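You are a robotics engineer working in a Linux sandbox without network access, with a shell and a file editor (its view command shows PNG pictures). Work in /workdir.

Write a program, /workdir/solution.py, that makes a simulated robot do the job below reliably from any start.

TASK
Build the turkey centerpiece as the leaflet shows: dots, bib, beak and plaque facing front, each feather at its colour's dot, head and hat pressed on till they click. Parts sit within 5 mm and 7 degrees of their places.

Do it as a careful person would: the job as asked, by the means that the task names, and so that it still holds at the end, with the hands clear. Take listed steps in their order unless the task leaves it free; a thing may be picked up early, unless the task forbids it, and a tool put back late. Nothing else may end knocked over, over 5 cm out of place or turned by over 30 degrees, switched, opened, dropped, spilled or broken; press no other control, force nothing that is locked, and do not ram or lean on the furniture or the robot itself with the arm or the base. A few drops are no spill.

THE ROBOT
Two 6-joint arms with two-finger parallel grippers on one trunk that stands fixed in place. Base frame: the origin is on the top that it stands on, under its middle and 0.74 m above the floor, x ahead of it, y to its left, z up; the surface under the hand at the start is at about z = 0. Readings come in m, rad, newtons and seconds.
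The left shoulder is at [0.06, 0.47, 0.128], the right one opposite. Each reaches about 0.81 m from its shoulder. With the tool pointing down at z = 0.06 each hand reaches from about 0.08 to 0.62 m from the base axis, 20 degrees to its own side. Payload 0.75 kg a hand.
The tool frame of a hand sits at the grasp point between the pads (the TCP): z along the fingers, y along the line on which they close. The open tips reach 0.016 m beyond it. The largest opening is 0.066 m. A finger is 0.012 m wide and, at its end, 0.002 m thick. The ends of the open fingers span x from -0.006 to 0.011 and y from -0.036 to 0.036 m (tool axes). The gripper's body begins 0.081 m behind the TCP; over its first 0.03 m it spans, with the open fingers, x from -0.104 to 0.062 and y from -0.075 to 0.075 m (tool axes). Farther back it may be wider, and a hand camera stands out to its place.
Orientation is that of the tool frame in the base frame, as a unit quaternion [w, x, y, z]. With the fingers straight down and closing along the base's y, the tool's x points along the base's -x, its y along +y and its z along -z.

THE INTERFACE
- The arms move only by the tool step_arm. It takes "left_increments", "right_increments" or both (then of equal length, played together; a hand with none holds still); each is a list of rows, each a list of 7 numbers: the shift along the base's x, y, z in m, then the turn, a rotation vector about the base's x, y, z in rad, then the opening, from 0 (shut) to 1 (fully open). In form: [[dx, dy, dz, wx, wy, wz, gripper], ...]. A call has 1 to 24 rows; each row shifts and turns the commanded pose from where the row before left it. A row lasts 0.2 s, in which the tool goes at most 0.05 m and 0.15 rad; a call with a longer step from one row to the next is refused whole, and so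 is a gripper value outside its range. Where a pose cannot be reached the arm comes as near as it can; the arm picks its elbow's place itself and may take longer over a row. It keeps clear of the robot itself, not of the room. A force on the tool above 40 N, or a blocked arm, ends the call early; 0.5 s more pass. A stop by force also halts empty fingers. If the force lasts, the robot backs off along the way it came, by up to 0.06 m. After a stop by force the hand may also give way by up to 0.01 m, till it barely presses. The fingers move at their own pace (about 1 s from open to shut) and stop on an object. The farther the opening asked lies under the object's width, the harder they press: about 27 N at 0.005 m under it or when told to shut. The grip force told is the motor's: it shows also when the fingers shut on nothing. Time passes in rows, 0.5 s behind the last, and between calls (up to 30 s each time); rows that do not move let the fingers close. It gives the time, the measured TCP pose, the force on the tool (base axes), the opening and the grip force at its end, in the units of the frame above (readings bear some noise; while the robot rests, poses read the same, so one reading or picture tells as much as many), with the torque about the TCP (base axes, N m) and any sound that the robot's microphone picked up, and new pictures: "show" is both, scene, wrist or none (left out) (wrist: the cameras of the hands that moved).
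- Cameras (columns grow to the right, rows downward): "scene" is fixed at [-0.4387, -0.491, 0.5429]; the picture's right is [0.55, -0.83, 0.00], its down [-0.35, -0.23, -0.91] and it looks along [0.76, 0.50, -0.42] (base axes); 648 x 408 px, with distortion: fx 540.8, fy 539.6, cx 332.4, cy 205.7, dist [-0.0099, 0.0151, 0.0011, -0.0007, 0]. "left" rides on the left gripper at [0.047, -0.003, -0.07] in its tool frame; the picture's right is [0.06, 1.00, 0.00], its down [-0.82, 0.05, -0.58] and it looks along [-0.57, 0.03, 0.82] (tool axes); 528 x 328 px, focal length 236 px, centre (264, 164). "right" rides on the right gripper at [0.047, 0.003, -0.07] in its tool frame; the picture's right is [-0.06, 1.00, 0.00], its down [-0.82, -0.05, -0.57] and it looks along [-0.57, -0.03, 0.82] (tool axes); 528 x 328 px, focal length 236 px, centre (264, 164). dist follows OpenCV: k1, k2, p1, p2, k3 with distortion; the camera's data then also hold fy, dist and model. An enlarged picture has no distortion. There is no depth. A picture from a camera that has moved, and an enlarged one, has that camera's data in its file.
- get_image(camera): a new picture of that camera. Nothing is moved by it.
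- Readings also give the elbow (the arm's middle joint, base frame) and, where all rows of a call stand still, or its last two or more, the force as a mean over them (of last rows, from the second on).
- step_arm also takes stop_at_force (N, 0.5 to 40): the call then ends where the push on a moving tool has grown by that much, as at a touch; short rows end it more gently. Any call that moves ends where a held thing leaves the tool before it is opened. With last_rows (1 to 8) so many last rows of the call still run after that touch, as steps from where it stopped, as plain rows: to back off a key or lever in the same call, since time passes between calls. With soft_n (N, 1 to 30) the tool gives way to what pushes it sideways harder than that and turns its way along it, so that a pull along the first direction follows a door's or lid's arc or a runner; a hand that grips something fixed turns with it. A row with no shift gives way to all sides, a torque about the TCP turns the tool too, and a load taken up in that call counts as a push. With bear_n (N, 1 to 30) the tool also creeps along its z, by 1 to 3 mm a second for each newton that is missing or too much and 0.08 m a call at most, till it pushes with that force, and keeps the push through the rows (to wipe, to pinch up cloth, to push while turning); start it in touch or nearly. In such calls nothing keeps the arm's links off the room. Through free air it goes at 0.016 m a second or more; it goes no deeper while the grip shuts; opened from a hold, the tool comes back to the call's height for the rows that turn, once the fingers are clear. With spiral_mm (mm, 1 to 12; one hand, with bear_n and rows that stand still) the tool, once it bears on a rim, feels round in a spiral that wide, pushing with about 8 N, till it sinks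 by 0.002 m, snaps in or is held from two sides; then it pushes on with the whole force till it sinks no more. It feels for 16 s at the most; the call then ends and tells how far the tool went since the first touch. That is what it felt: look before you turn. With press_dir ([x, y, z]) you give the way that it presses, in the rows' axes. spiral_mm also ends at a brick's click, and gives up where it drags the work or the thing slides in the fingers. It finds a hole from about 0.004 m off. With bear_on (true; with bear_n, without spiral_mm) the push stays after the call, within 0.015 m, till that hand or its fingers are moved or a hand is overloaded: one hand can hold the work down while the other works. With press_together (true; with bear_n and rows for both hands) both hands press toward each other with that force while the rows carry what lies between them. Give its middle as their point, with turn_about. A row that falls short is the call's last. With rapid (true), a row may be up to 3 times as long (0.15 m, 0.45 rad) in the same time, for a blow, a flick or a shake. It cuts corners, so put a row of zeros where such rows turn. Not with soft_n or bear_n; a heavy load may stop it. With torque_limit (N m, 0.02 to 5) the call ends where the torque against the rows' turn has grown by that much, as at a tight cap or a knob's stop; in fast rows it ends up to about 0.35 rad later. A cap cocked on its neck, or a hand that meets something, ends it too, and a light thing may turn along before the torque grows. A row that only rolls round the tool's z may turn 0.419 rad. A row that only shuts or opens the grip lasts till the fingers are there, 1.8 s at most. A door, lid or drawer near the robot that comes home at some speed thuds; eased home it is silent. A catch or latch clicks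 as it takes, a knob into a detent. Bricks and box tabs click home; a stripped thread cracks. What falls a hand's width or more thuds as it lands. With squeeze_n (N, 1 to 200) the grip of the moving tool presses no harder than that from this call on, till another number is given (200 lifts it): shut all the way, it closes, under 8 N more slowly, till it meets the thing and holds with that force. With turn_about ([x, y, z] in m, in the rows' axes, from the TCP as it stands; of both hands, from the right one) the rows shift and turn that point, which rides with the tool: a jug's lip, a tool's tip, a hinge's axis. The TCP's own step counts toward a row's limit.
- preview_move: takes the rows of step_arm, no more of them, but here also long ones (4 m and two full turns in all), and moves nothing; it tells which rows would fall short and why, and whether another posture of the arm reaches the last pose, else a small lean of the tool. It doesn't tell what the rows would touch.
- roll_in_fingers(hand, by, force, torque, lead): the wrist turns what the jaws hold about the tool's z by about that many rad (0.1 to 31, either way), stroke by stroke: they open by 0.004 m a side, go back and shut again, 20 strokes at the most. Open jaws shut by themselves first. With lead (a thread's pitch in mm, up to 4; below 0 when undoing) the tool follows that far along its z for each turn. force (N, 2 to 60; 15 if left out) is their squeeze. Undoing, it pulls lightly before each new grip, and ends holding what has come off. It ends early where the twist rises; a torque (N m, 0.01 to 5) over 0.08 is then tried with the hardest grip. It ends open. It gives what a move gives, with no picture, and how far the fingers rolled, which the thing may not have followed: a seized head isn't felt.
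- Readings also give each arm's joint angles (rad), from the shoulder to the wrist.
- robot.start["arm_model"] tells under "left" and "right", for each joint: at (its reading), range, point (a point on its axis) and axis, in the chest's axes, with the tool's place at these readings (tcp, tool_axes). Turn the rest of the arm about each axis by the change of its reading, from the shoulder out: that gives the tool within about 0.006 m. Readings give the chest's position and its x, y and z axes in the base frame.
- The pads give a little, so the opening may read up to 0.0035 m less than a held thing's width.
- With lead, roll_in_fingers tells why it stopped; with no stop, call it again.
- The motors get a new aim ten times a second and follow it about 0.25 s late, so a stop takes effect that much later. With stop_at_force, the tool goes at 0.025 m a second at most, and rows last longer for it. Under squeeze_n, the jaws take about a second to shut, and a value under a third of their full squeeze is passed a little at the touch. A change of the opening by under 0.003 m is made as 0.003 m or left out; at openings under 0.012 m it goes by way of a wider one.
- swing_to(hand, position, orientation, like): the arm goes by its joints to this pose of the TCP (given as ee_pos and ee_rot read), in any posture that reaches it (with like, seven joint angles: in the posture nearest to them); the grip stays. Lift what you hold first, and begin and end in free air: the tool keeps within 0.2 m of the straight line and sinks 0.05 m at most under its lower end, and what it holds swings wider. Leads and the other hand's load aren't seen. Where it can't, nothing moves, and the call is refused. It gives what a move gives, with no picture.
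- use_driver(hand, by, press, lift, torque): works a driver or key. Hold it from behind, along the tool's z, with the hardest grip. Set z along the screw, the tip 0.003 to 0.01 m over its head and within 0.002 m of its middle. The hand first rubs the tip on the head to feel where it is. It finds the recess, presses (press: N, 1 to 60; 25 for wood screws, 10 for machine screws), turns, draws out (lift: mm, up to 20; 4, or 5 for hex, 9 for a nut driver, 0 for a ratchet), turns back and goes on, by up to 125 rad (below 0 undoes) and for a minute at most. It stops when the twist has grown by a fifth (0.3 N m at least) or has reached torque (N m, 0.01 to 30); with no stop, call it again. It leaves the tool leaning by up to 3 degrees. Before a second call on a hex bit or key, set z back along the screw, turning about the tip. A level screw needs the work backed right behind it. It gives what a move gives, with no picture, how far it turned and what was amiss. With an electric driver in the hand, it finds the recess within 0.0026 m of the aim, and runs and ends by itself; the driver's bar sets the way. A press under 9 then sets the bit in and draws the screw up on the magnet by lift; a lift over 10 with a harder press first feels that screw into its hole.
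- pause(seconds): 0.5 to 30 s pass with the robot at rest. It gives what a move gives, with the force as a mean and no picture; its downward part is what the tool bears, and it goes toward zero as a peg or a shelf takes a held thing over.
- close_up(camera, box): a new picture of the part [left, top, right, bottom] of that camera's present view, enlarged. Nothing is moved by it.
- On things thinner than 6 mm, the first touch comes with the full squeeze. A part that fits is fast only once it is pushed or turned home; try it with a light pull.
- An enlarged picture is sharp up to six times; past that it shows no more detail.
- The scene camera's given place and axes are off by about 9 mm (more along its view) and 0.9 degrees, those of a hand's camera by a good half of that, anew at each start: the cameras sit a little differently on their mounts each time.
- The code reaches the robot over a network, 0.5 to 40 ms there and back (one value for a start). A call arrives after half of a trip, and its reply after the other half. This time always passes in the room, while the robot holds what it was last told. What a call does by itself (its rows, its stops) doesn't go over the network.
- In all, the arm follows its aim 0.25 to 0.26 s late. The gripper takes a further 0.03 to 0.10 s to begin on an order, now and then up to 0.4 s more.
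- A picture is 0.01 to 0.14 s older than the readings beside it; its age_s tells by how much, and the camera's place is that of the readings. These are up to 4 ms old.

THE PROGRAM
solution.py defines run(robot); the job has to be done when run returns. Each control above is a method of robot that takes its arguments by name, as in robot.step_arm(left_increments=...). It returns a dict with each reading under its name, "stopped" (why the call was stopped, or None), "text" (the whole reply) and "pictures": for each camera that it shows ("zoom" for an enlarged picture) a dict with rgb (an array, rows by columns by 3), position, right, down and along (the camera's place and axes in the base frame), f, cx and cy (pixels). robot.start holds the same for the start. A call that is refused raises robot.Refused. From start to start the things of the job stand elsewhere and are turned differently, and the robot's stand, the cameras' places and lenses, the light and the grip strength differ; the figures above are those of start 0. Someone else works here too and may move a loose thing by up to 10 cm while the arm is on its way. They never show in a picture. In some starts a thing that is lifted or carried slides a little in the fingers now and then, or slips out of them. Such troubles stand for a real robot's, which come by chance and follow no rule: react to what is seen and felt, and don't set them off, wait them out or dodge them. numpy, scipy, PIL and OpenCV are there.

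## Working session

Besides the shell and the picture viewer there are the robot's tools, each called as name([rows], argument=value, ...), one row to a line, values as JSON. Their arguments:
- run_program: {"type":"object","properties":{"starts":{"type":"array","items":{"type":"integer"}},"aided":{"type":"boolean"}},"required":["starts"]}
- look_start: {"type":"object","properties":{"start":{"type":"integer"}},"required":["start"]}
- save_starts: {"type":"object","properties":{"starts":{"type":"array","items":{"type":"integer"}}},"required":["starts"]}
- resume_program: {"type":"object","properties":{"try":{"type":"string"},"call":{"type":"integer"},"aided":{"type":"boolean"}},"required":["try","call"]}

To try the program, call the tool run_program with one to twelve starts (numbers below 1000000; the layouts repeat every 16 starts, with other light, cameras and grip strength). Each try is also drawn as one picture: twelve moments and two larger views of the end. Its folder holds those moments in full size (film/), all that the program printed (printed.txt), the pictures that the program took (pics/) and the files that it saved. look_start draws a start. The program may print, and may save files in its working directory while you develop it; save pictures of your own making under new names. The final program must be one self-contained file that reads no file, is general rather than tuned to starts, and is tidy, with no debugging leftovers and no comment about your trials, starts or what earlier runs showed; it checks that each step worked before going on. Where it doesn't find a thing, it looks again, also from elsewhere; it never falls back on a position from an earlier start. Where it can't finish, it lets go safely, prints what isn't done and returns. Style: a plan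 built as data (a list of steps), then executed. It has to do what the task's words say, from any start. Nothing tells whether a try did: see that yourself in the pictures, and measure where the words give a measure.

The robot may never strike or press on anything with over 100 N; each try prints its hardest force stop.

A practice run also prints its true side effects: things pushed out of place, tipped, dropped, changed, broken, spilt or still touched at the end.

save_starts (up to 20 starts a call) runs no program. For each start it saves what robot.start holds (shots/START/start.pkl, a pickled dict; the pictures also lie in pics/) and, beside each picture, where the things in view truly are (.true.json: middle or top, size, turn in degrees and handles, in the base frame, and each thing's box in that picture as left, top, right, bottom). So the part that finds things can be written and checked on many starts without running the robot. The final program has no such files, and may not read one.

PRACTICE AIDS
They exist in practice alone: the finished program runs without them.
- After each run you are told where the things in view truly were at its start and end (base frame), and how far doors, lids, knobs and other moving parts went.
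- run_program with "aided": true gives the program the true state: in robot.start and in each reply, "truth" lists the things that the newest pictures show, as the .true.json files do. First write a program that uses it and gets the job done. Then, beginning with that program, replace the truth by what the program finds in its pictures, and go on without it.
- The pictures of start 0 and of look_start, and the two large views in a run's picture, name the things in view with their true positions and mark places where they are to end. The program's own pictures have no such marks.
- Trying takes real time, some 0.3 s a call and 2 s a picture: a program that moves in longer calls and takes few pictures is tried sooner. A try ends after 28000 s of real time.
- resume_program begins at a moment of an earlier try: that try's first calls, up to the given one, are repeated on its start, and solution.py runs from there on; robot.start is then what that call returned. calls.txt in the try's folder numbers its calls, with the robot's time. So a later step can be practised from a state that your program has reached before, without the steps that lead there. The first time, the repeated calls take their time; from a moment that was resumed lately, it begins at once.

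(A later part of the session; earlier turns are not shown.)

```bash
cd /workdir; ls; wc -l src/*.py; cat build.sh; ls runs | tail -15
```

```text
build.sh
dev
mont.py
pics
runs
shots
show_layouts.py
solution.py
src
start0
   105 src/10_geometry.py
   140 src/20_solids.py
   131 src/30_shapes.py
   265 src/40_vision.py
    19 src/42_paints.py
   209 src/50_arm.py
   224 src/60_room.py
    81 src/62_calibration.py
   236 src/64_search.py
    95 src/70_grips.py
   188 src/72_handling.py
    70 src/74_aligning.py
   273 src/76_seating.py
    55 src/77_pressing.py
   117 src/78_plinth.py
    97 src/80_plan.py
  2305 total
#!/bin/bash
# build.sh [dev files...]: solution.py = src + optional dev files
cd /workdir; cat src/*.py "$@" > solution.py; python3 -c "import ast;ast.parse(open('solution.py').read())"
030_start65
031_start17
031_start65
032_start49
032_start50
032_start52
032_start53
032_start54
032_start55
032_start56
032_start57
032_start58
032_start59
032_start60
032_start81
```

```bash
cd /workdir; cat src/70_grips.py; cat src/72_handling.py
```

```text
# ---------------------------------------------------------------- where to hold a part

ALL_ROUND = range(0, 360, 15)
FACES = (90, 270)
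HEAD_FLATS = (15, 165, 195, 345)  # the head has twelve sides, and rolls in a grip on its corners
FINGER_ROOM = 8 * MM


@dataclass
class Grip:
    """The tool's pose in a part's frame, the part's width there, and how much this hold is to be shunned."""
    pose: np.ndarray
    width: float
    fault: float

    @property
    def gape(self):
        return min(self.width + 2 * FINGER_ROOM, WIDE_OPEN)


def pinches(point, width, azimuths, lean, overlap, fault=0.0):
    """Grips that close level on a point, the fingers leaning by up to so many degrees
    and their tips reaching overlap beyond it. Lengths are in millimetres."""
    grips = []
    for azimuth, angle in itertools.product(azimuths, range(-lean, lean + 1, 10)):
        across = bearing(azimuth * DEG, 0)
        along = carry(turn(across, angle * DEG), -EZ)
        pose = pointing(along, across, np.array(point) * MM) @ shift(-3 * MM, 0, (overlap - 16) * MM)
        grips.append(Grip(pose, width * MM, fault + (angle / 90) ** 2))
    return grips


GRIPS = {
    "plinth": pinches((0, 29.2, 28), 33.5, FACES, 20, 4) + pinches((0, -35, 28), 37, FACES, 20, 4, 0.3),
    "fan": pinches((0, 0, 62), 18.6, FACES, 40, 12),
    "feather": pinches((0, 0, 88), 7.1, FACES, 50, 12),
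    "body": pinches((0, 0, 79), 19.2, ALL_ROUND, 50, 4),
    "head": pinches((0, 0, 16), 37, HEAD_FLATS, 50, 8),
    "hat": pinches((0, 0, 15), 25.3, ALL_ROUND, 50, 6),
    "plaque": [grip for x in (-45, -30, 0, 30, 45) for grip in pinches((x, 0, 27), 12, FACES, 50, 6, abs(x) / 150)],
}


def stand_off(tool):
    """Where the tool waits before it goes in, and after it has let go."""
    return shift(z=15 * MM) @ tool @ shift(z=-47 * MM)


def way_in(tool):
    return [stand_off(tool), tool @ shift(z=-22 * MM), tool]


def lift_height(thing):
    return (45 if thing.kind == "feather" else 30) * MM


def best_of(room, thing, options):
    """The best option that the arm can reach with room to spare, or None.
    An option is (arm, grip, the tool poses that it takes, ...)."""
    obstacles, ranked, best = Obstacles(room.standing([thing])), [], (-np.inf, None)
    for option in options:
        arm, grip, tools = option[:3]
        postures = list(itertools.takewhile(lambda joints: joints is not None, (arm.joints_for(t, 0.03) for t in tools)))
        if len(postures) == len(tools):
            ranked.append((4 * min(0.25, *map(leeway, postures)) - grip.fault + room.whim(), postures, option))
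    for merit, postures, option in sorted(ranked, key=lambda entry: -entry[0]):
        if merit + 1 <= best[0]:
            break
        gap = 12 * MM
        for joints in postures:
            if gap > 2.5 * MM:
                gap = min(gap, option[0].margins(joints, obstacles, option[1].gape)[0])
        if gap > 2.5 * MM and merit + gap / (12 * MM) > best[0]:
            best = merit + gap / (12 * MM), option
    return best[1]


def hold_in_place(room, thing, grips):
    """The arm and the grip with which best to take hold of a thing that is to stay where it is."""
    option = best_of(room, thing, [(arm, grip, way_in(thing.pose @ grip.pose)) for arm in room.arms for grip in grips])
    if option is None:
        raise Setback(f"no hand can get at the {thing.name}")
    return option[:2]


def ways_to_carry(room, thing, start, goals, depth):
    """Options for taking a thing at one pose and setting it down at any of the goals, so deep."""
    for arm, grip in itertools.product(room.arms, GRIPS[thing.kind]):
        taking = [start @ shift(z=lift_height(thing)) @ grip.pose, *way_in(start @ grip.pose)]
        if all(arm.joints_for(tool, 0.03) is not None for tool in taking):
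            for goal in goals:
                above = goal @ shift(z=depth + 20 * MM) @ grip.pose
                yield arm, grip, [above, *way_in(goal @ grip.pose), *taking], goal


# ---------------------------------------------------------------- taking, moving and letting go

def recheck(room, arm, thing, doubt):
    """Corrects a standing thing's pose by a look from where the arm is.
    A feather can only lean in the holder, so that is fitted first."""
    holder = room.things["holder"]
    shown = [thing, holder] if thing.base is holder else [thing]
    view = room.look(arm, np.vstack([carry(each.pose, each.shape.points) for each in shown]), 20)
    if holder in shown and refit(room, view, holder, upright(doubt, 1 * DEG, 0.7 * doubt)):
        doubt = 1 * MM
    if not refit(room, view, thing, leaning(thing, doubt) if thing.kind == "feather" else upright(doubt, 3 * DEG)):
        for each in shown:
            each.forget()
        raise Setback(f"the {thing.name} is not where it was")


def approach(room, arm, thing, tool, opening):
    """Brings the fingers to just short of a tool pose, given in the thing's frame, looking on the way."""
    room.park(arm.partner)
    arm.open_to(opening)
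    room.go(arm, arm.reach(stand_off(thing.pose @ tool)))
    recheck(room, arm, thing, 4 * MM)
    arm.settle(stand_off(thing.pose @ tool), within=6 * MM)
    arm.glide(way_in(thing.pose @ tool)[1])
    recheck(room, arm, thing, 1.5 * MM)


def take(room, arm, thing, grip):
    approach(room, arm, thing, grip.pose, grip.gape)
    arm.settle(thing.pose @ grip.pose)
    arm.open_to(0)
    arm.held, arm.hold, base = thing, grip, thing.base
    if base is None:
        thing.home = thing.pose
    thing.put(arm.pose @ inverse(grip.pose), arm)
    if not arm.grips:
        let_go(arm, base)
        raise Setback(f"the fingers did not close on the {thing.name}")


def lift(arm):
    """Draws the held part straight out of whatever it stands in."""
    arm.glide(shift(*arm.held.pose[:3, 2] * lift_height(arm.held)) @ arm.pose)


def rock(arm, pose, angle):
    """Takes the held part to a pose, and rocks it all round about its foot."""
    poses = [pose @ turn(bearing(way, 0), min(way / 3, 1) * angle) for way in np.arange(0, 13, 0.5)]
    arm.follow([arm.reach(stop @ inverse(arm.held.local)) for stop in [*poses, pose]], touching=True)


def still_stands(room, arm, thing):
    view = room.look(arm, carry(thing.pose, thing.shape.points))
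    return room.sight(view, thing, shaky(view, thing.pose, 1.5 * MM, 0.4 * DEG) + upright(1 * MM, 0.5 * DEG)).support > 0.8


def draw_feather(room, arm):
    """Draws a feather out of the holder, upright so that it doesn't jam; rocks the holder off if it comes along."""
    feather, holder = arm.held, room.things["holder"]
    in_slot = feather.pose @ shift(z=SLOT_MIDDLE)
    feather.home = shift(z=in_slot[2, 3] - SLOT_MIDDLE) @ level(in_slot)
    if apart(feather.pose, feather.home)[1] > 3 * DEG:
        arm.glide(feather.home @ arm.hold.pose, 2.5 * MM, touching=True)
    lift(arm)
    raised, shaken = arm.pose, 0
    while shaken < 3 and not still_stands(room, arm, holder):
        arm.glide(shift(z=-18 * MM) @ raised, 4 * MM, touching=True)
        rock(arm, feather.pose, 5 * DEG)
        arm.glide(raised, 4 * MM, touching=True)
        shaken += 1
    if shaken:
        holder.forget()
        raise Setback(f"the holder may have come along with the {feather.name}")


def level_ways(arm, goal):
    """Ways to a posture, as poses of the held part; those that keep it low and upright come first."""
    start, postures = arm.held.pose, sweep(arm.joints, goal, 16 * MM)
    track = np.array([arm.tool_at(joints) @ arm.held.local for joints in postures])
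    end, tilts = track[-1], np.array([offset(level(pose), pose)[3:] for pose in track])
    climb = np.minimum(end[2, 3], end[2, 3] + 60 * MM - np.linalg.norm(track[:, :2, 3] - end[:2, 3], axis=1))
    bend = np.outer(np.sin(np.linspace(0, np.pi, len(track))), np.cross(unit(end[:3, 3] - start[:3, 3]), EZ))
    ways = itertools.product(range(50, 180, 20), range(-150, 151, 50), (0, 0.35, 0.7))
    for height, bulge, slant in sorted(ways, key=lambda way: way[0] + abs(way[1]) / 4 + 100 * way[2]):
        shares = np.clip(1.3 - travel(postures, goal) / (100 * MM), slant, 1)
        steps = np.c_[bulge * MM * bend + np.outer(np.maximum(height * MM, climb), EZ), shares[:, None] * tilts]
        poses = [nudge(level(pose), step) for step, pose in zip(steps, track)]
        yield between(start, poses[0], 12 * MM) + poses[1:] + between(poses[-1], end, 12 * MM)


def bring(room, arm, tool):
    """Carries the held part through free air to a tool pose; low and upright, if it is one that can stand."""
    goal, hold = arm.reach(tool), inverse(arm.held.local)
    clear = room.posture_test(arm, goal, 0, 13 * MM)
    for poses in level_ways(arm, goal) if arm.held.kind != "feather" else ():
        path = [arm.joints_for(pose @ hold, -0.04) for pose in poses]
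        if all(joints is not None for joints in path) and abs(np.diff([arm.joints, *path], axis=0)).max() < 0.4:
            if all(map(clear, room.random.permutation(path))):
                return arm.follow(np.array(path))
    room.go(arm, goal)


def draw_back(arm):
    for tool in way_in(arm.pose)[1::-1]:
        arm.glide(tool)


def let_go(arm, base=None):
    """Opens the fingers, leaves what they held to its new base, and draws back."""
    thing, arm.held = arm.held, None
    thing.put(thing.pose, base)
    arm.open_to(arm.hold.gape)
    draw_back(arm)


def set_down(room, arm, pose):
    """Stands the held part at a pose, and lets go."""
    thing = arm.held
    tool = pose @ inverse(thing.local)
    bring(room, arm, shift(z=lift_height(thing) + 10 * MM) @ tool)
    arm.settle(shift(z=lift_height(thing) - 22 * MM) @ tool)
    arm.glide(shift(z=-2 * MM) @ tool, 2.5 * MM, touching=True, push=1)
    if thing.pose[2, 3] > pose[2, 3] + 7 * MM:
        raise Setback(f"something is in the way of putting the {thing.name} down")
    let_go(arm)
    thing.put(pose)


def free_places(room, thing):
    """Poses on the table, picked at random, that leave room all round the thing; the nearest first."""
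    obstacles, skin = Obstacles(room.standing([thing])), thing.shape.skin
    places = room.random.uniform((0.15, -0.4, -np.pi), (0.5, 0.3, np.pi), (600, 3))
    for x, y, yaw in places[np.argsort(np.linalg.norm(places[:, :2] - thing.middle[:2], axis=1))]:
        place = shift(x, y) @ turn(EZ, yaw)
        if (obstacles.gap(carry(shift(z=30 * MM) @ place, skin)) > 29 * MM
                and obstacles.gap(carry(place, skin[skin[:, 2] > 15 * MM])) > 15 * MM):
            yield place


def put_back(room, arm, elsewhere=False):
    """Stands the held part where it came from, or else at a free place."""
    thing = arm.held
    if thing.kind == "feather" and not elsewhere:
        return set_down(room, arm, thing.home)
    for place in itertools.chain([] if elsewhere else [thing.home], free_places(room, thing)):
        if best_of(room, thing, [(arm, arm.hold, way_in(shift(z=5 * MM) @ place @ inverse(thing.local)))]):
            return set_down(room, arm, place)
    raise Setback(f"there is no place to put the {thing.name} down")


def empty_hands(room):
    for arm in room.arms:
        if arm.held:
            put_back(room, arm, elsewhere=room.setbacks > 3)


def stopover(room, thing, goals, depth):
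    """A way to carry a part to a free place on the table from which a hand can take it on to one of the goals."""
    for place in free_places(room, thing):
        if best_of(room, thing, ways_to_carry(room, thing, place, goals, depth)):
            option = best_of(room, thing, ways_to_carry(room, thing, thing.pose, [place], 0))
            if option:
                return option
    raise Setback(f"no hand can carry the {thing.name} to its place")


def pick_up(room, thing, goals, depth):
    """Takes a part by a hold that lets it be set at one of the goals. Returns the arm and that goal."""
    if thing.base in room.arms:
        arm = thing.base
        eases = [arm.ease(goal @ inverse(thing.local)) for goal in goals]
        if max(eases) > 0 and room.setbacks != 3:
            return arm, goals[np.argmax(eases)]
        put_back(room, arm)
    for _ in range(3):
        direct = best_of(room, thing, ways_to_carry(room, thing, thing.pose, goals, depth))
        if direct is None and thing.kind == "feather":
            break
        arm, grip, _, goal = direct or stopover(room, thing, goals, depth)
        in_holder = thing.base is room.things["holder"]
        take(room, arm, thing, grip)
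        draw_feather(room, arm) if in_holder else lift(arm)
        if direct:
            return arm, goal
        set_down(room, arm, goal)
    raise Setback(f"no hand can carry the {thing.name} to its place")
```

```bash
cd /workdir; cat src/10_geometry.py src/20_solids.py src/30_shapes.py
```

```text
import itertools
from contextlib import suppress
from dataclasses import dataclass, field, replace
from functools import cached_property, lru_cache

import cv2
import numpy as np
from scipy.optimize import least_squares, linear_sum_assignment
from scipy.spatial import ConvexHull
from scipy.spatial.distance import cdist
from scipy.spatial.transform import Rotation

MM = 0.001
DEG = np.pi / 180
EX, EY, EZ = np.eye(3)


# ---------------------------------------------------------------- poses (4 x 4 matrices)

def unit(v):
    return v / np.maximum(np.linalg.norm(v, axis=-1, keepdims=True), 1e-12)


def shift(x=0.0, y=0.0, z=0.0):
    pose = np.eye(4)
    pose[:3, 3] = x, y, z
    return pose


def turn(axis, angle):
    pose = np.eye(4)
    pose[:3, :3] = cv2.Rodrigues(np.asarray(axis, float) * angle)[0]
    return pose


def frame(rotation, origin):
    pose = shift(*origin)
    pose[:3, :3] = rotation
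    return pose


def inverse(pose):
    return frame(pose[:3, :3].T, -pose[:3, :3].T @ pose[:3, 3])


def carry(pose, points):
    return np.asarray(points) @ pose[:3, :3].T + pose[:3, 3]


def nudge(pose, step):
    """The pose shifted by step[:3] and turned about its own origin by step[3:], in outer axes."""
    return frame(cv2.Rodrigues(np.array(step[3:], float))[0] @ pose[:3, :3], pose[:3, 3] + step[:3])


def offset(pose, other):
    """The step that nudges pose into other."""
    spin = Rotation.from_matrix(other[:3, :3] @ pose[:3, :3].T).as_rotvec()
    return np.r_[other[:3, 3] - pose[:3, 3], spin]


def apart(pose, other):
    """Distance and angle between two poses."""
    step = offset(pose, other)
    return np.linalg.norm(step[:3]), np.linalg.norm(step[3:])


def between(pose, other, spacing=2 * MM):
    """Evenly spaced poses from just after pose up to other."""
    step = offset(pose, other)
    count = int(max(np.linalg.norm(step[:3]), 0.15 * np.linalg.norm(step[3:])) / spacing) + 1
    return [nudge(pose, step * k / count) for k in range(1, count + 1)]


def pointing(along, across, origin):
    """The pose whose z runs along one direction and whose y lies nearest to another."""
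    z = unit(np.asarray(along, float))
    x = unit(np.cross(across, z))
    return frame(np.c_[x, np.cross(z, x), z], origin)


def bearing(azimuth, elevation):
    return np.array([np.cos(azimuth) * np.cos(elevation), np.sin(azimuth) * np.cos(elevation), np.sin(elevation)])


def heading(pose):
    return np.arctan2(pose[1, 0], pose[0, 0])


def level(pose):
    """The pose stood upright on the table."""
    return shift(*pose[:2, 3]) @ turn(EZ, heading(pose))


def spread(place, angle, axes=np.eye(3)):
    """Covariance of a step, from standard deviations along and about the given axes."""
    both = np.kron(np.eye(2), axes)
    sigma = np.r_[np.broadcast_to(place, 3), np.broadcast_to(angle, 3)]
    return both @ np.diag(sigma ** 2) @ both.T


def lever(arm):
    """Maps a step about one point to the same step about a point that lies arm away from it."""
    matrix = np.eye(6)
    matrix[:3, 3:] = np.cross(np.eye(3), arm).T
    return matrix


# ---------------------------------------------------------------- shapes made of convex solids

class Solid:
    """A convex piece of one paint."""

    def __init__(self, points, paint, outlined=True):
        self.points, self.paint, self.outlined = np.asarray(points, float), paint, outlined
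        self.planes = np.unique(ConvexHull(self.points).equations.round(7), axis=0)
        self.centre = (self.points.max(0) + self.points.min(0)) / 2
        self.radius = np.linalg.norm(self.points - self.centre, axis=1).max()

    def hit(self, eye, rays):
        """Distance along each unit ray at which it enters the solid; infinite where it misses."""
        depth = np.full(len(rays), np.inf)
        to_centre = self.centre - eye
        near = np.nonzero(to_centre @ to_centre - (rays @ to_centre) ** 2 < self.radius ** 2)[0]
        if len(near):
            slope = rays[near] @ self.planes[:, :3].T
            cut = -(self.planes[:, :3] @ eye + self.planes[:, 3]) / np.where(slope == 0, 1e-12, slope)
            enter = np.where(slope < 0, cut, -np.inf).max(1)
            leave = np.where(slope >= 0, cut, np.inf).min(1)
            depth[near] = np.where((enter < leave) & (enter > 0), enter, np.inf)
        return depth

    def skin(self, spacing):
        """Points all over the surface, about so far apart."""
        found = [self.points]
        for corners in self.points[ConvexHull(self.points).simplices]:
            count = int(1.5 * cdist(corners, corners).max() / spacing) + 1
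            shares = [(a, b, count - a - b) for a in range(count + 1) for b in range(count + 1 - a)]
            found.append(np.array(shares) @ corners / count)
        found = np.vstack(found)
        return found[np.unique(np.floor(found / spacing), axis=0, return_index=True)[1]]


@dataclass
class Mark:
    """A closed line on a surface (a hole's rim, a painted patch), anticlockwise seen from outside."""
    points: np.ndarray
    inner: str
    outer: str
    hole: bool = False
    facing: np.ndarray = field(init=False)

    def __post_init__(self):
        self.facing = unit(np.cross(self.points, np.roll(self.points, -1, 0)).sum(0))


class Shape:
    def __init__(self, solids, marks=(), creases=(), tells=()):
        """creases: sharp edges as (end, other end, one face's normal, the other's, paint).
        tells: small patches that only the front bears, as (points, normal, paint)."""
        self.solids, self.marks, self.creases, self.tells = list(solids), list(marks), list(creases), list(tells)
        self.points = np.vstack([solid.points for solid in self.solids])
        self.centre = (self.points.max(0) + self.points.min(0)) / 2
        self.radius = np.linalg.norm(self.points - self.centre, axis=1).max()

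    @cached_property
    def skin(self):
        return np.vstack([solid.skin(np.clip(solid.radius / 4, 5 * MM, 18 * MM)) for solid in self.solids])

    @cached_property
    def probes(self):
        """Points spread evenly just under the surface that shows."""
        skin = np.vstack([solid.skin(self.radius / 20) for solid in self.solids if solid.paint != "any"])
        return np.random.default_rng(0).permutation(0.92 * skin + 0.08 * skin.mean(0))[:150]


FAR_SIDE, SUPPLY_HEIGHT = 0.65, 0.15


class Obstacles:
    """The table top, the supplies along its far side and some placed shapes,
    ready for asking how near points come to them."""

    def __init__(self, things):
        placed = [(solid, pose) for shape, pose in things for solid in shape.solids]
        self.centres = np.array([carry(pose, solid.centre) for solid, pose in placed])
        self.radii = np.array([solid.radius for solid, _ in placed])
        self.planes = [solid.planes @ inverse(pose) for solid, pose in placed]

    def gap(self, points, enough=40 * MM):
        least = min(enough, points[:, 2].min(), np.maximum(FAR_SIDE - points[:, 0], points[:, 2] - SUPPLY_HEIGHT).min())
        outside = cdist(self.centres, points) - self.radii[:, None]
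        for index in np.nonzero(outside.min(1) < least)[0]:
            near, planes = points[outside[index] < least], self.planes[index]
            if len(near):
                least = min(least, (near @ planes[:, :3].T + planes[:, 3]).max(1).min())
        return least


# The builders below take millimetres and give points in metres.

def box(x, y, z):
    return np.array(list(itertools.product(x, y, z))) * MM


def oblong(half_x, half_y, y=0.0, z=0.0):
    return np.array([[-half_x, y - half_y, z], [half_x, y - half_y, z],
                     [half_x, y + half_y, z], [-half_x, y + half_y, z]]) * MM


def ring(radius, z=0.0, count=24):
    angle = np.arange(count) * 2 * np.pi / count
    return np.c_[radius * np.cos(angle), radius * np.sin(angle), np.full(count, z)] * MM


def lathe(profile, count=24):
    return np.vstack([ring(radius, z, count) for radius, z in profile])


def ellipsoid(centre, radii, count=20):
    angle = np.linspace(0.06, np.pi - 0.06, count // 2 + 2)
    return lathe(zip(np.sin(angle), np.cos(angle)), count) * radii + np.array(centre) * MM


def slab(outline, half):
    """An outline in the x-z plane, made thick along y."""
    return np.array([[x, y, z] for y in (-half, half) for x, z in outline]) * MM


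def slab_creases(outline, half, paint):
    """The rims of both faces of a slab whose outline runs anticlockwise in x, z."""
    found = []
    for (x0, z0), (x1, z1) in zip(outline, np.roll(outline, -1, 0)):
        side = unit(np.array([z1 - z0, 0, x0 - x1]))
        for sign in (-1, 1):
            ends = np.array([[x0, sign * half, z0], [x1, sign * half, z1]]) * MM
            found.append((*ends, side, sign * EY, paint))
    return found


def block(length, width, height, paint):
    """The solid and the creases of a block that stands on the origin."""
    outline = np.array([[length / 2, 0], [length / 2, height], [-length / 2, height], [-length / 2, 0]])
    across = [(np.array([x, -width / 2, z]) * MM, np.array([x, width / 2, z]) * MM,
               np.sign(x) * EX, EZ if z else -EZ, paint) for x, z in outline]
    return Solid(slab(outline, width / 2), paint), slab_creases(outline, width / 2, paint) + across


# ---------------------------------------------------------------- the kit (each part's front is its -y)

COLOURS = ("purple", "red", "orange", "yellow", "green", "teal", "pink")
HOLDER_SLOTS = [(x * MM, -45 * MM) for x in (-93, -31, 31, 93)] + [(x * MM, 45 * MM) for x in (-62, 0, 62)]
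SLOT_MIDDLE = 10 * MM  # above the foot of a feather that stands in it


def fan_spoke(colour):
    """The pose on the fan whose z runs from the hub out through that colour's slot."""
    return shift(z=16 * MM) @ turn(EY, (COLOURS.index(colour) - 3) * 20 * DEG)


def plinth_shape():
    """Only the rims of its top are gone by, as its foot is lost in its own shadow."""
    holes = [oblong(66.5, 10, 56, 32), oblong(20.5, 14.5, -2, 32), oblong(60.5, 6.5, -60, 32)]
    marks = [Mark(oblong(105, 82, 0, 32), "walnut", "either")] + [Mark(hole, "walnut", "walnut", True) for hole in holes]
    return Shape([Solid(box((-105, 105), (-82, 82), (0, 32)), "walnut", outlined=False)], marks)


def fan_shape(radius=66, hub=16, half=9.3, slot=(6.8, 4.5), dot=(54.4, 6.05)):
    angle = np.linspace(0, np.pi, 25)
    outline = np.r_[[[radius, 0]], np.c_[radius * np.cos(angle), hub + radius * np.sin(angle)], [[-radius, 0]]]
    marks, tells = [], []
    for colour in COLOURS:
        spoke = fan_spoke(colour)
        face = spoke @ shift(0, -half * MM, dot[0] * MM) @ turn(EX, 90 * DEG)
        marks += [Mark(carry(spoke, oblong(*slot, 0, radius - 0.2)), "beech", "beech", True),
                  Mark(carry(face, ring(dot[1], 0, 16)), colour, "either")]
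        tells.append((carry(face, ring(2.5, 0, 4)), -EY, colour))
    return Shape([Solid(slab(outline, half), "beech")], marks, slab_creases(outline, half, "beech"), tells)


def feather_shape(colour, side=((7.5, 24.5), (12.8, 54.5), (15.5, 85), (14.4, 100.6), (9.4, 113.1), (2.7, 119)),
                  half=3.7, quill=(5.45, 3.75), tip=(3.7, 3, 2)):
    outline = np.array([*side, *[(-x, z) for x, z in side[::-1]]])
    stem = np.r_[oblong(*tip[:2]), oblong(*quill, 0, tip[2]), oblong(*quill, 0, side[0][1])]
    return Shape([Solid(slab(outline, half), colour), Solid(stem, "peg")], [], slab_creases(outline, half, colour))


def peg(bottom, top):
    return Solid(lathe([(2.5, bottom), (2.5, top - 1), (1.5, top)], 12), "peg")


def body_shape(belly=((16, 12.5), (22.1, 18.8), (25.6, 35), (24.8, 47.5), (21, 55.4), (16.4, 64), (9.6, 73)),
               neck=(9.6, 83.8), wing=(25.4, 39.1, 4.35, 14.8, 19.4), bib=(-21.5, 37.3, 13.85, 4.8, 17.2)):
    foot, creases = block(40, 28, 12.5, "foot")
    solids = [Solid(lathe(belly), "brown"), Solid(lathe([(neck[0], 70), neck]), "brown"), foot, peg(80, 91),
              Solid(ellipsoid((0, *bib[:2]), bib[2:]), "cream")]
    solids += [Solid(ellipsoid((sign * wing[0], 0, wing[1]), wing[2:]), "wing") for sign in (-1, 1)]
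    tells = [(box((x,), (-25,), (bib[1] + z,)), unit(np.array([x, -20, z])), "cream")
             for x, z in ring(10, 0, 10)[:, :2] / MM]
    return Shape(solids, [Mark(ring(*neck), "brown", "brown")], creases, tells)


def head_shape(middle=16, radius=19, collar=(6, 35.7), top=42.5, beak=(5.2, 28.8, 16), eye=(24, 22.2, 4.2, 2)):
    cone = np.r_[ring(beak[0], 17, 12), ring(0.4, beak[1], 6)]
    angle = np.linspace(np.arccos(middle / radius), np.pi - 0.1, 16)
    ball = lathe(zip(radius * np.sin(angle), middle - radius * np.cos(angle)), 32)
    forward = shift(z=beak[2] * MM) @ turn(EX, 90 * DEG)
    solids = [Solid(ball, "face"), Solid(lathe([(collar[0], 30), collar]), "face"),
              peg(34, top), Solid(carry(forward, cone), "beak"),
              Solid(ellipsoid((3, -18, 8.5), (2.5, 2.5, 5), 12), "any", outlined=False)]
    marks = []
    for sign in (-1, 1):
        socket = shift(z=middle * MM) @ turn(EZ, sign * eye[0] * DEG) @ turn(EX, (90 - eye[1]) * DEG)
        marks += [Mark(carry(socket, ring(eye[2], radius - 0.3, 12)), "white", "face"),
                  Mark(carry(socket, ring(eye[3], radius + 0.2, 12)), "black", "white")]
    tells = [(point[None], unit(point - carry(forward, 15 * MM * EZ)), "beak")
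             for point in carry(forward, lathe([(3, 20), (1.9, 23), (0.7, 26)], 6))]
    return Shape(solids, marks, [], tells)


def hat_shape(brim=(21, 2.4), band=(13.8, 13.15, 9), crown=(11.75, 26.4)):
    solids = [Solid(lathe([(brim[0], 0), brim], 32), "black"),
              Solid(lathe([(band[0], brim[1]), band[1:]], 32), "gold"),
              Solid(lathe([band[1:], crown], 32), "black")]
    return Shape(solids)


def plaque_shape():
    solid, creases = block(120, 12, 36, "cream")
    letters = [(box(np.arange(x - 7, x + 7, 0.5), (-6,), (23,)), -EY, "ink") for x in range(-45, 46, 15)]
    return Shape([solid], [], creases, letters)


def holder_shape():
    solid, creases = block(236, 130, 26, "pine")
    return Shape([solid], [], creases)


def leaflet_shape(front=-96, top=(56, 265), back=97):
    board = np.r_[box((-210, 210), (front, front + 3), (0,)), box((-210, 210), (top[0], top[0] + 3), top[1:])]
    stand = np.r_[box((-205, 205), (front + 10, back), (0,)), box((-205, 205), top[:1], (top[1] - 30,))]
    return Shape([Solid(board, "paper"), Solid(stand, "any", outlined=False)])


# ---------------------------------------------------------------- the robot's own parts

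def finger_piece(*levels):
    """Part of the +y finger, from cross-sections (z, least x, most x, inner y, outer y)."""
    return np.vstack([box(level[1:3], level[3:], level[:1]) for level in levels])


TIP_END, TIP_ROOT = (16, -1.6, 8.2, -0.15, 1.4), (-12, -11.5, 14.1, 2.55, 12.7)
FINGER = Shape([Solid(finger_piece(TIP_END, TIP_ROOT), "finger"),
                Solid(finger_piece((-12, -11.7, 14.3, 2.3, 13), (-52, -29, 29, 3, 23), (-81, -22, 22, 3, 23)),
                      "finger", outlined=False)])
PALM = Shape(Solid(box(*span), "finger", outlined=False) for span in (
    ((-24, 24), (-76, 76), (-114, -81)), ((24, 64), (-10, 10), (-92, -66)),
    ((-106, -50), (-28, 28), (-146, -92)), ((-50, 28), (-28, 28), (-200, -114))))
FOREARM = Shape([Solid(lathe([(30, -35), (48, 0), (50, 320), (28, 350)], 10), "finger", outlined=False)])
UPPER_ARM = Shape([Solid(box((-70, 25), (-32, 32), (120, 330)), "finger", outlined=False)])
ARM_BASE = Shape([Solid(lathe([(112, 0), (112, 12), (75, 80), (60, 165)], 12), "finger", outlined=False)])
POLE = Shape([Solid(lathe([(55, 0), (55, 50), (40, 110)], 12), "finger", outlined=False),
              Solid(np.r_[ring(32, 60, 8), ring(45, 700, 8) - 0.18 * EX], "finger", outlined=False)])
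PALM_POINTS, FINGER_POINTS = (np.vstack([solid.skin(min(solid.radius / 4, 7 * MM)) for solid in shape.solids])
                              for shape in (PALM, FINGER))


def finger_points(points, opening):
    """Points of one finger, placed on both fingers of a hand that stands so far open."""
    return [(points + EY * opening / 2) * [1, sign, 1] for sign in (1, -1)]


@lru_cache(maxsize=64)
def hand_shape(opening):
    fingers = [Solid(points, solid.paint, solid.outlined)
               for solid in FINGER.solids for points in finger_points(solid.points, opening)]
    return Shape(fingers + PALM.solids)
```

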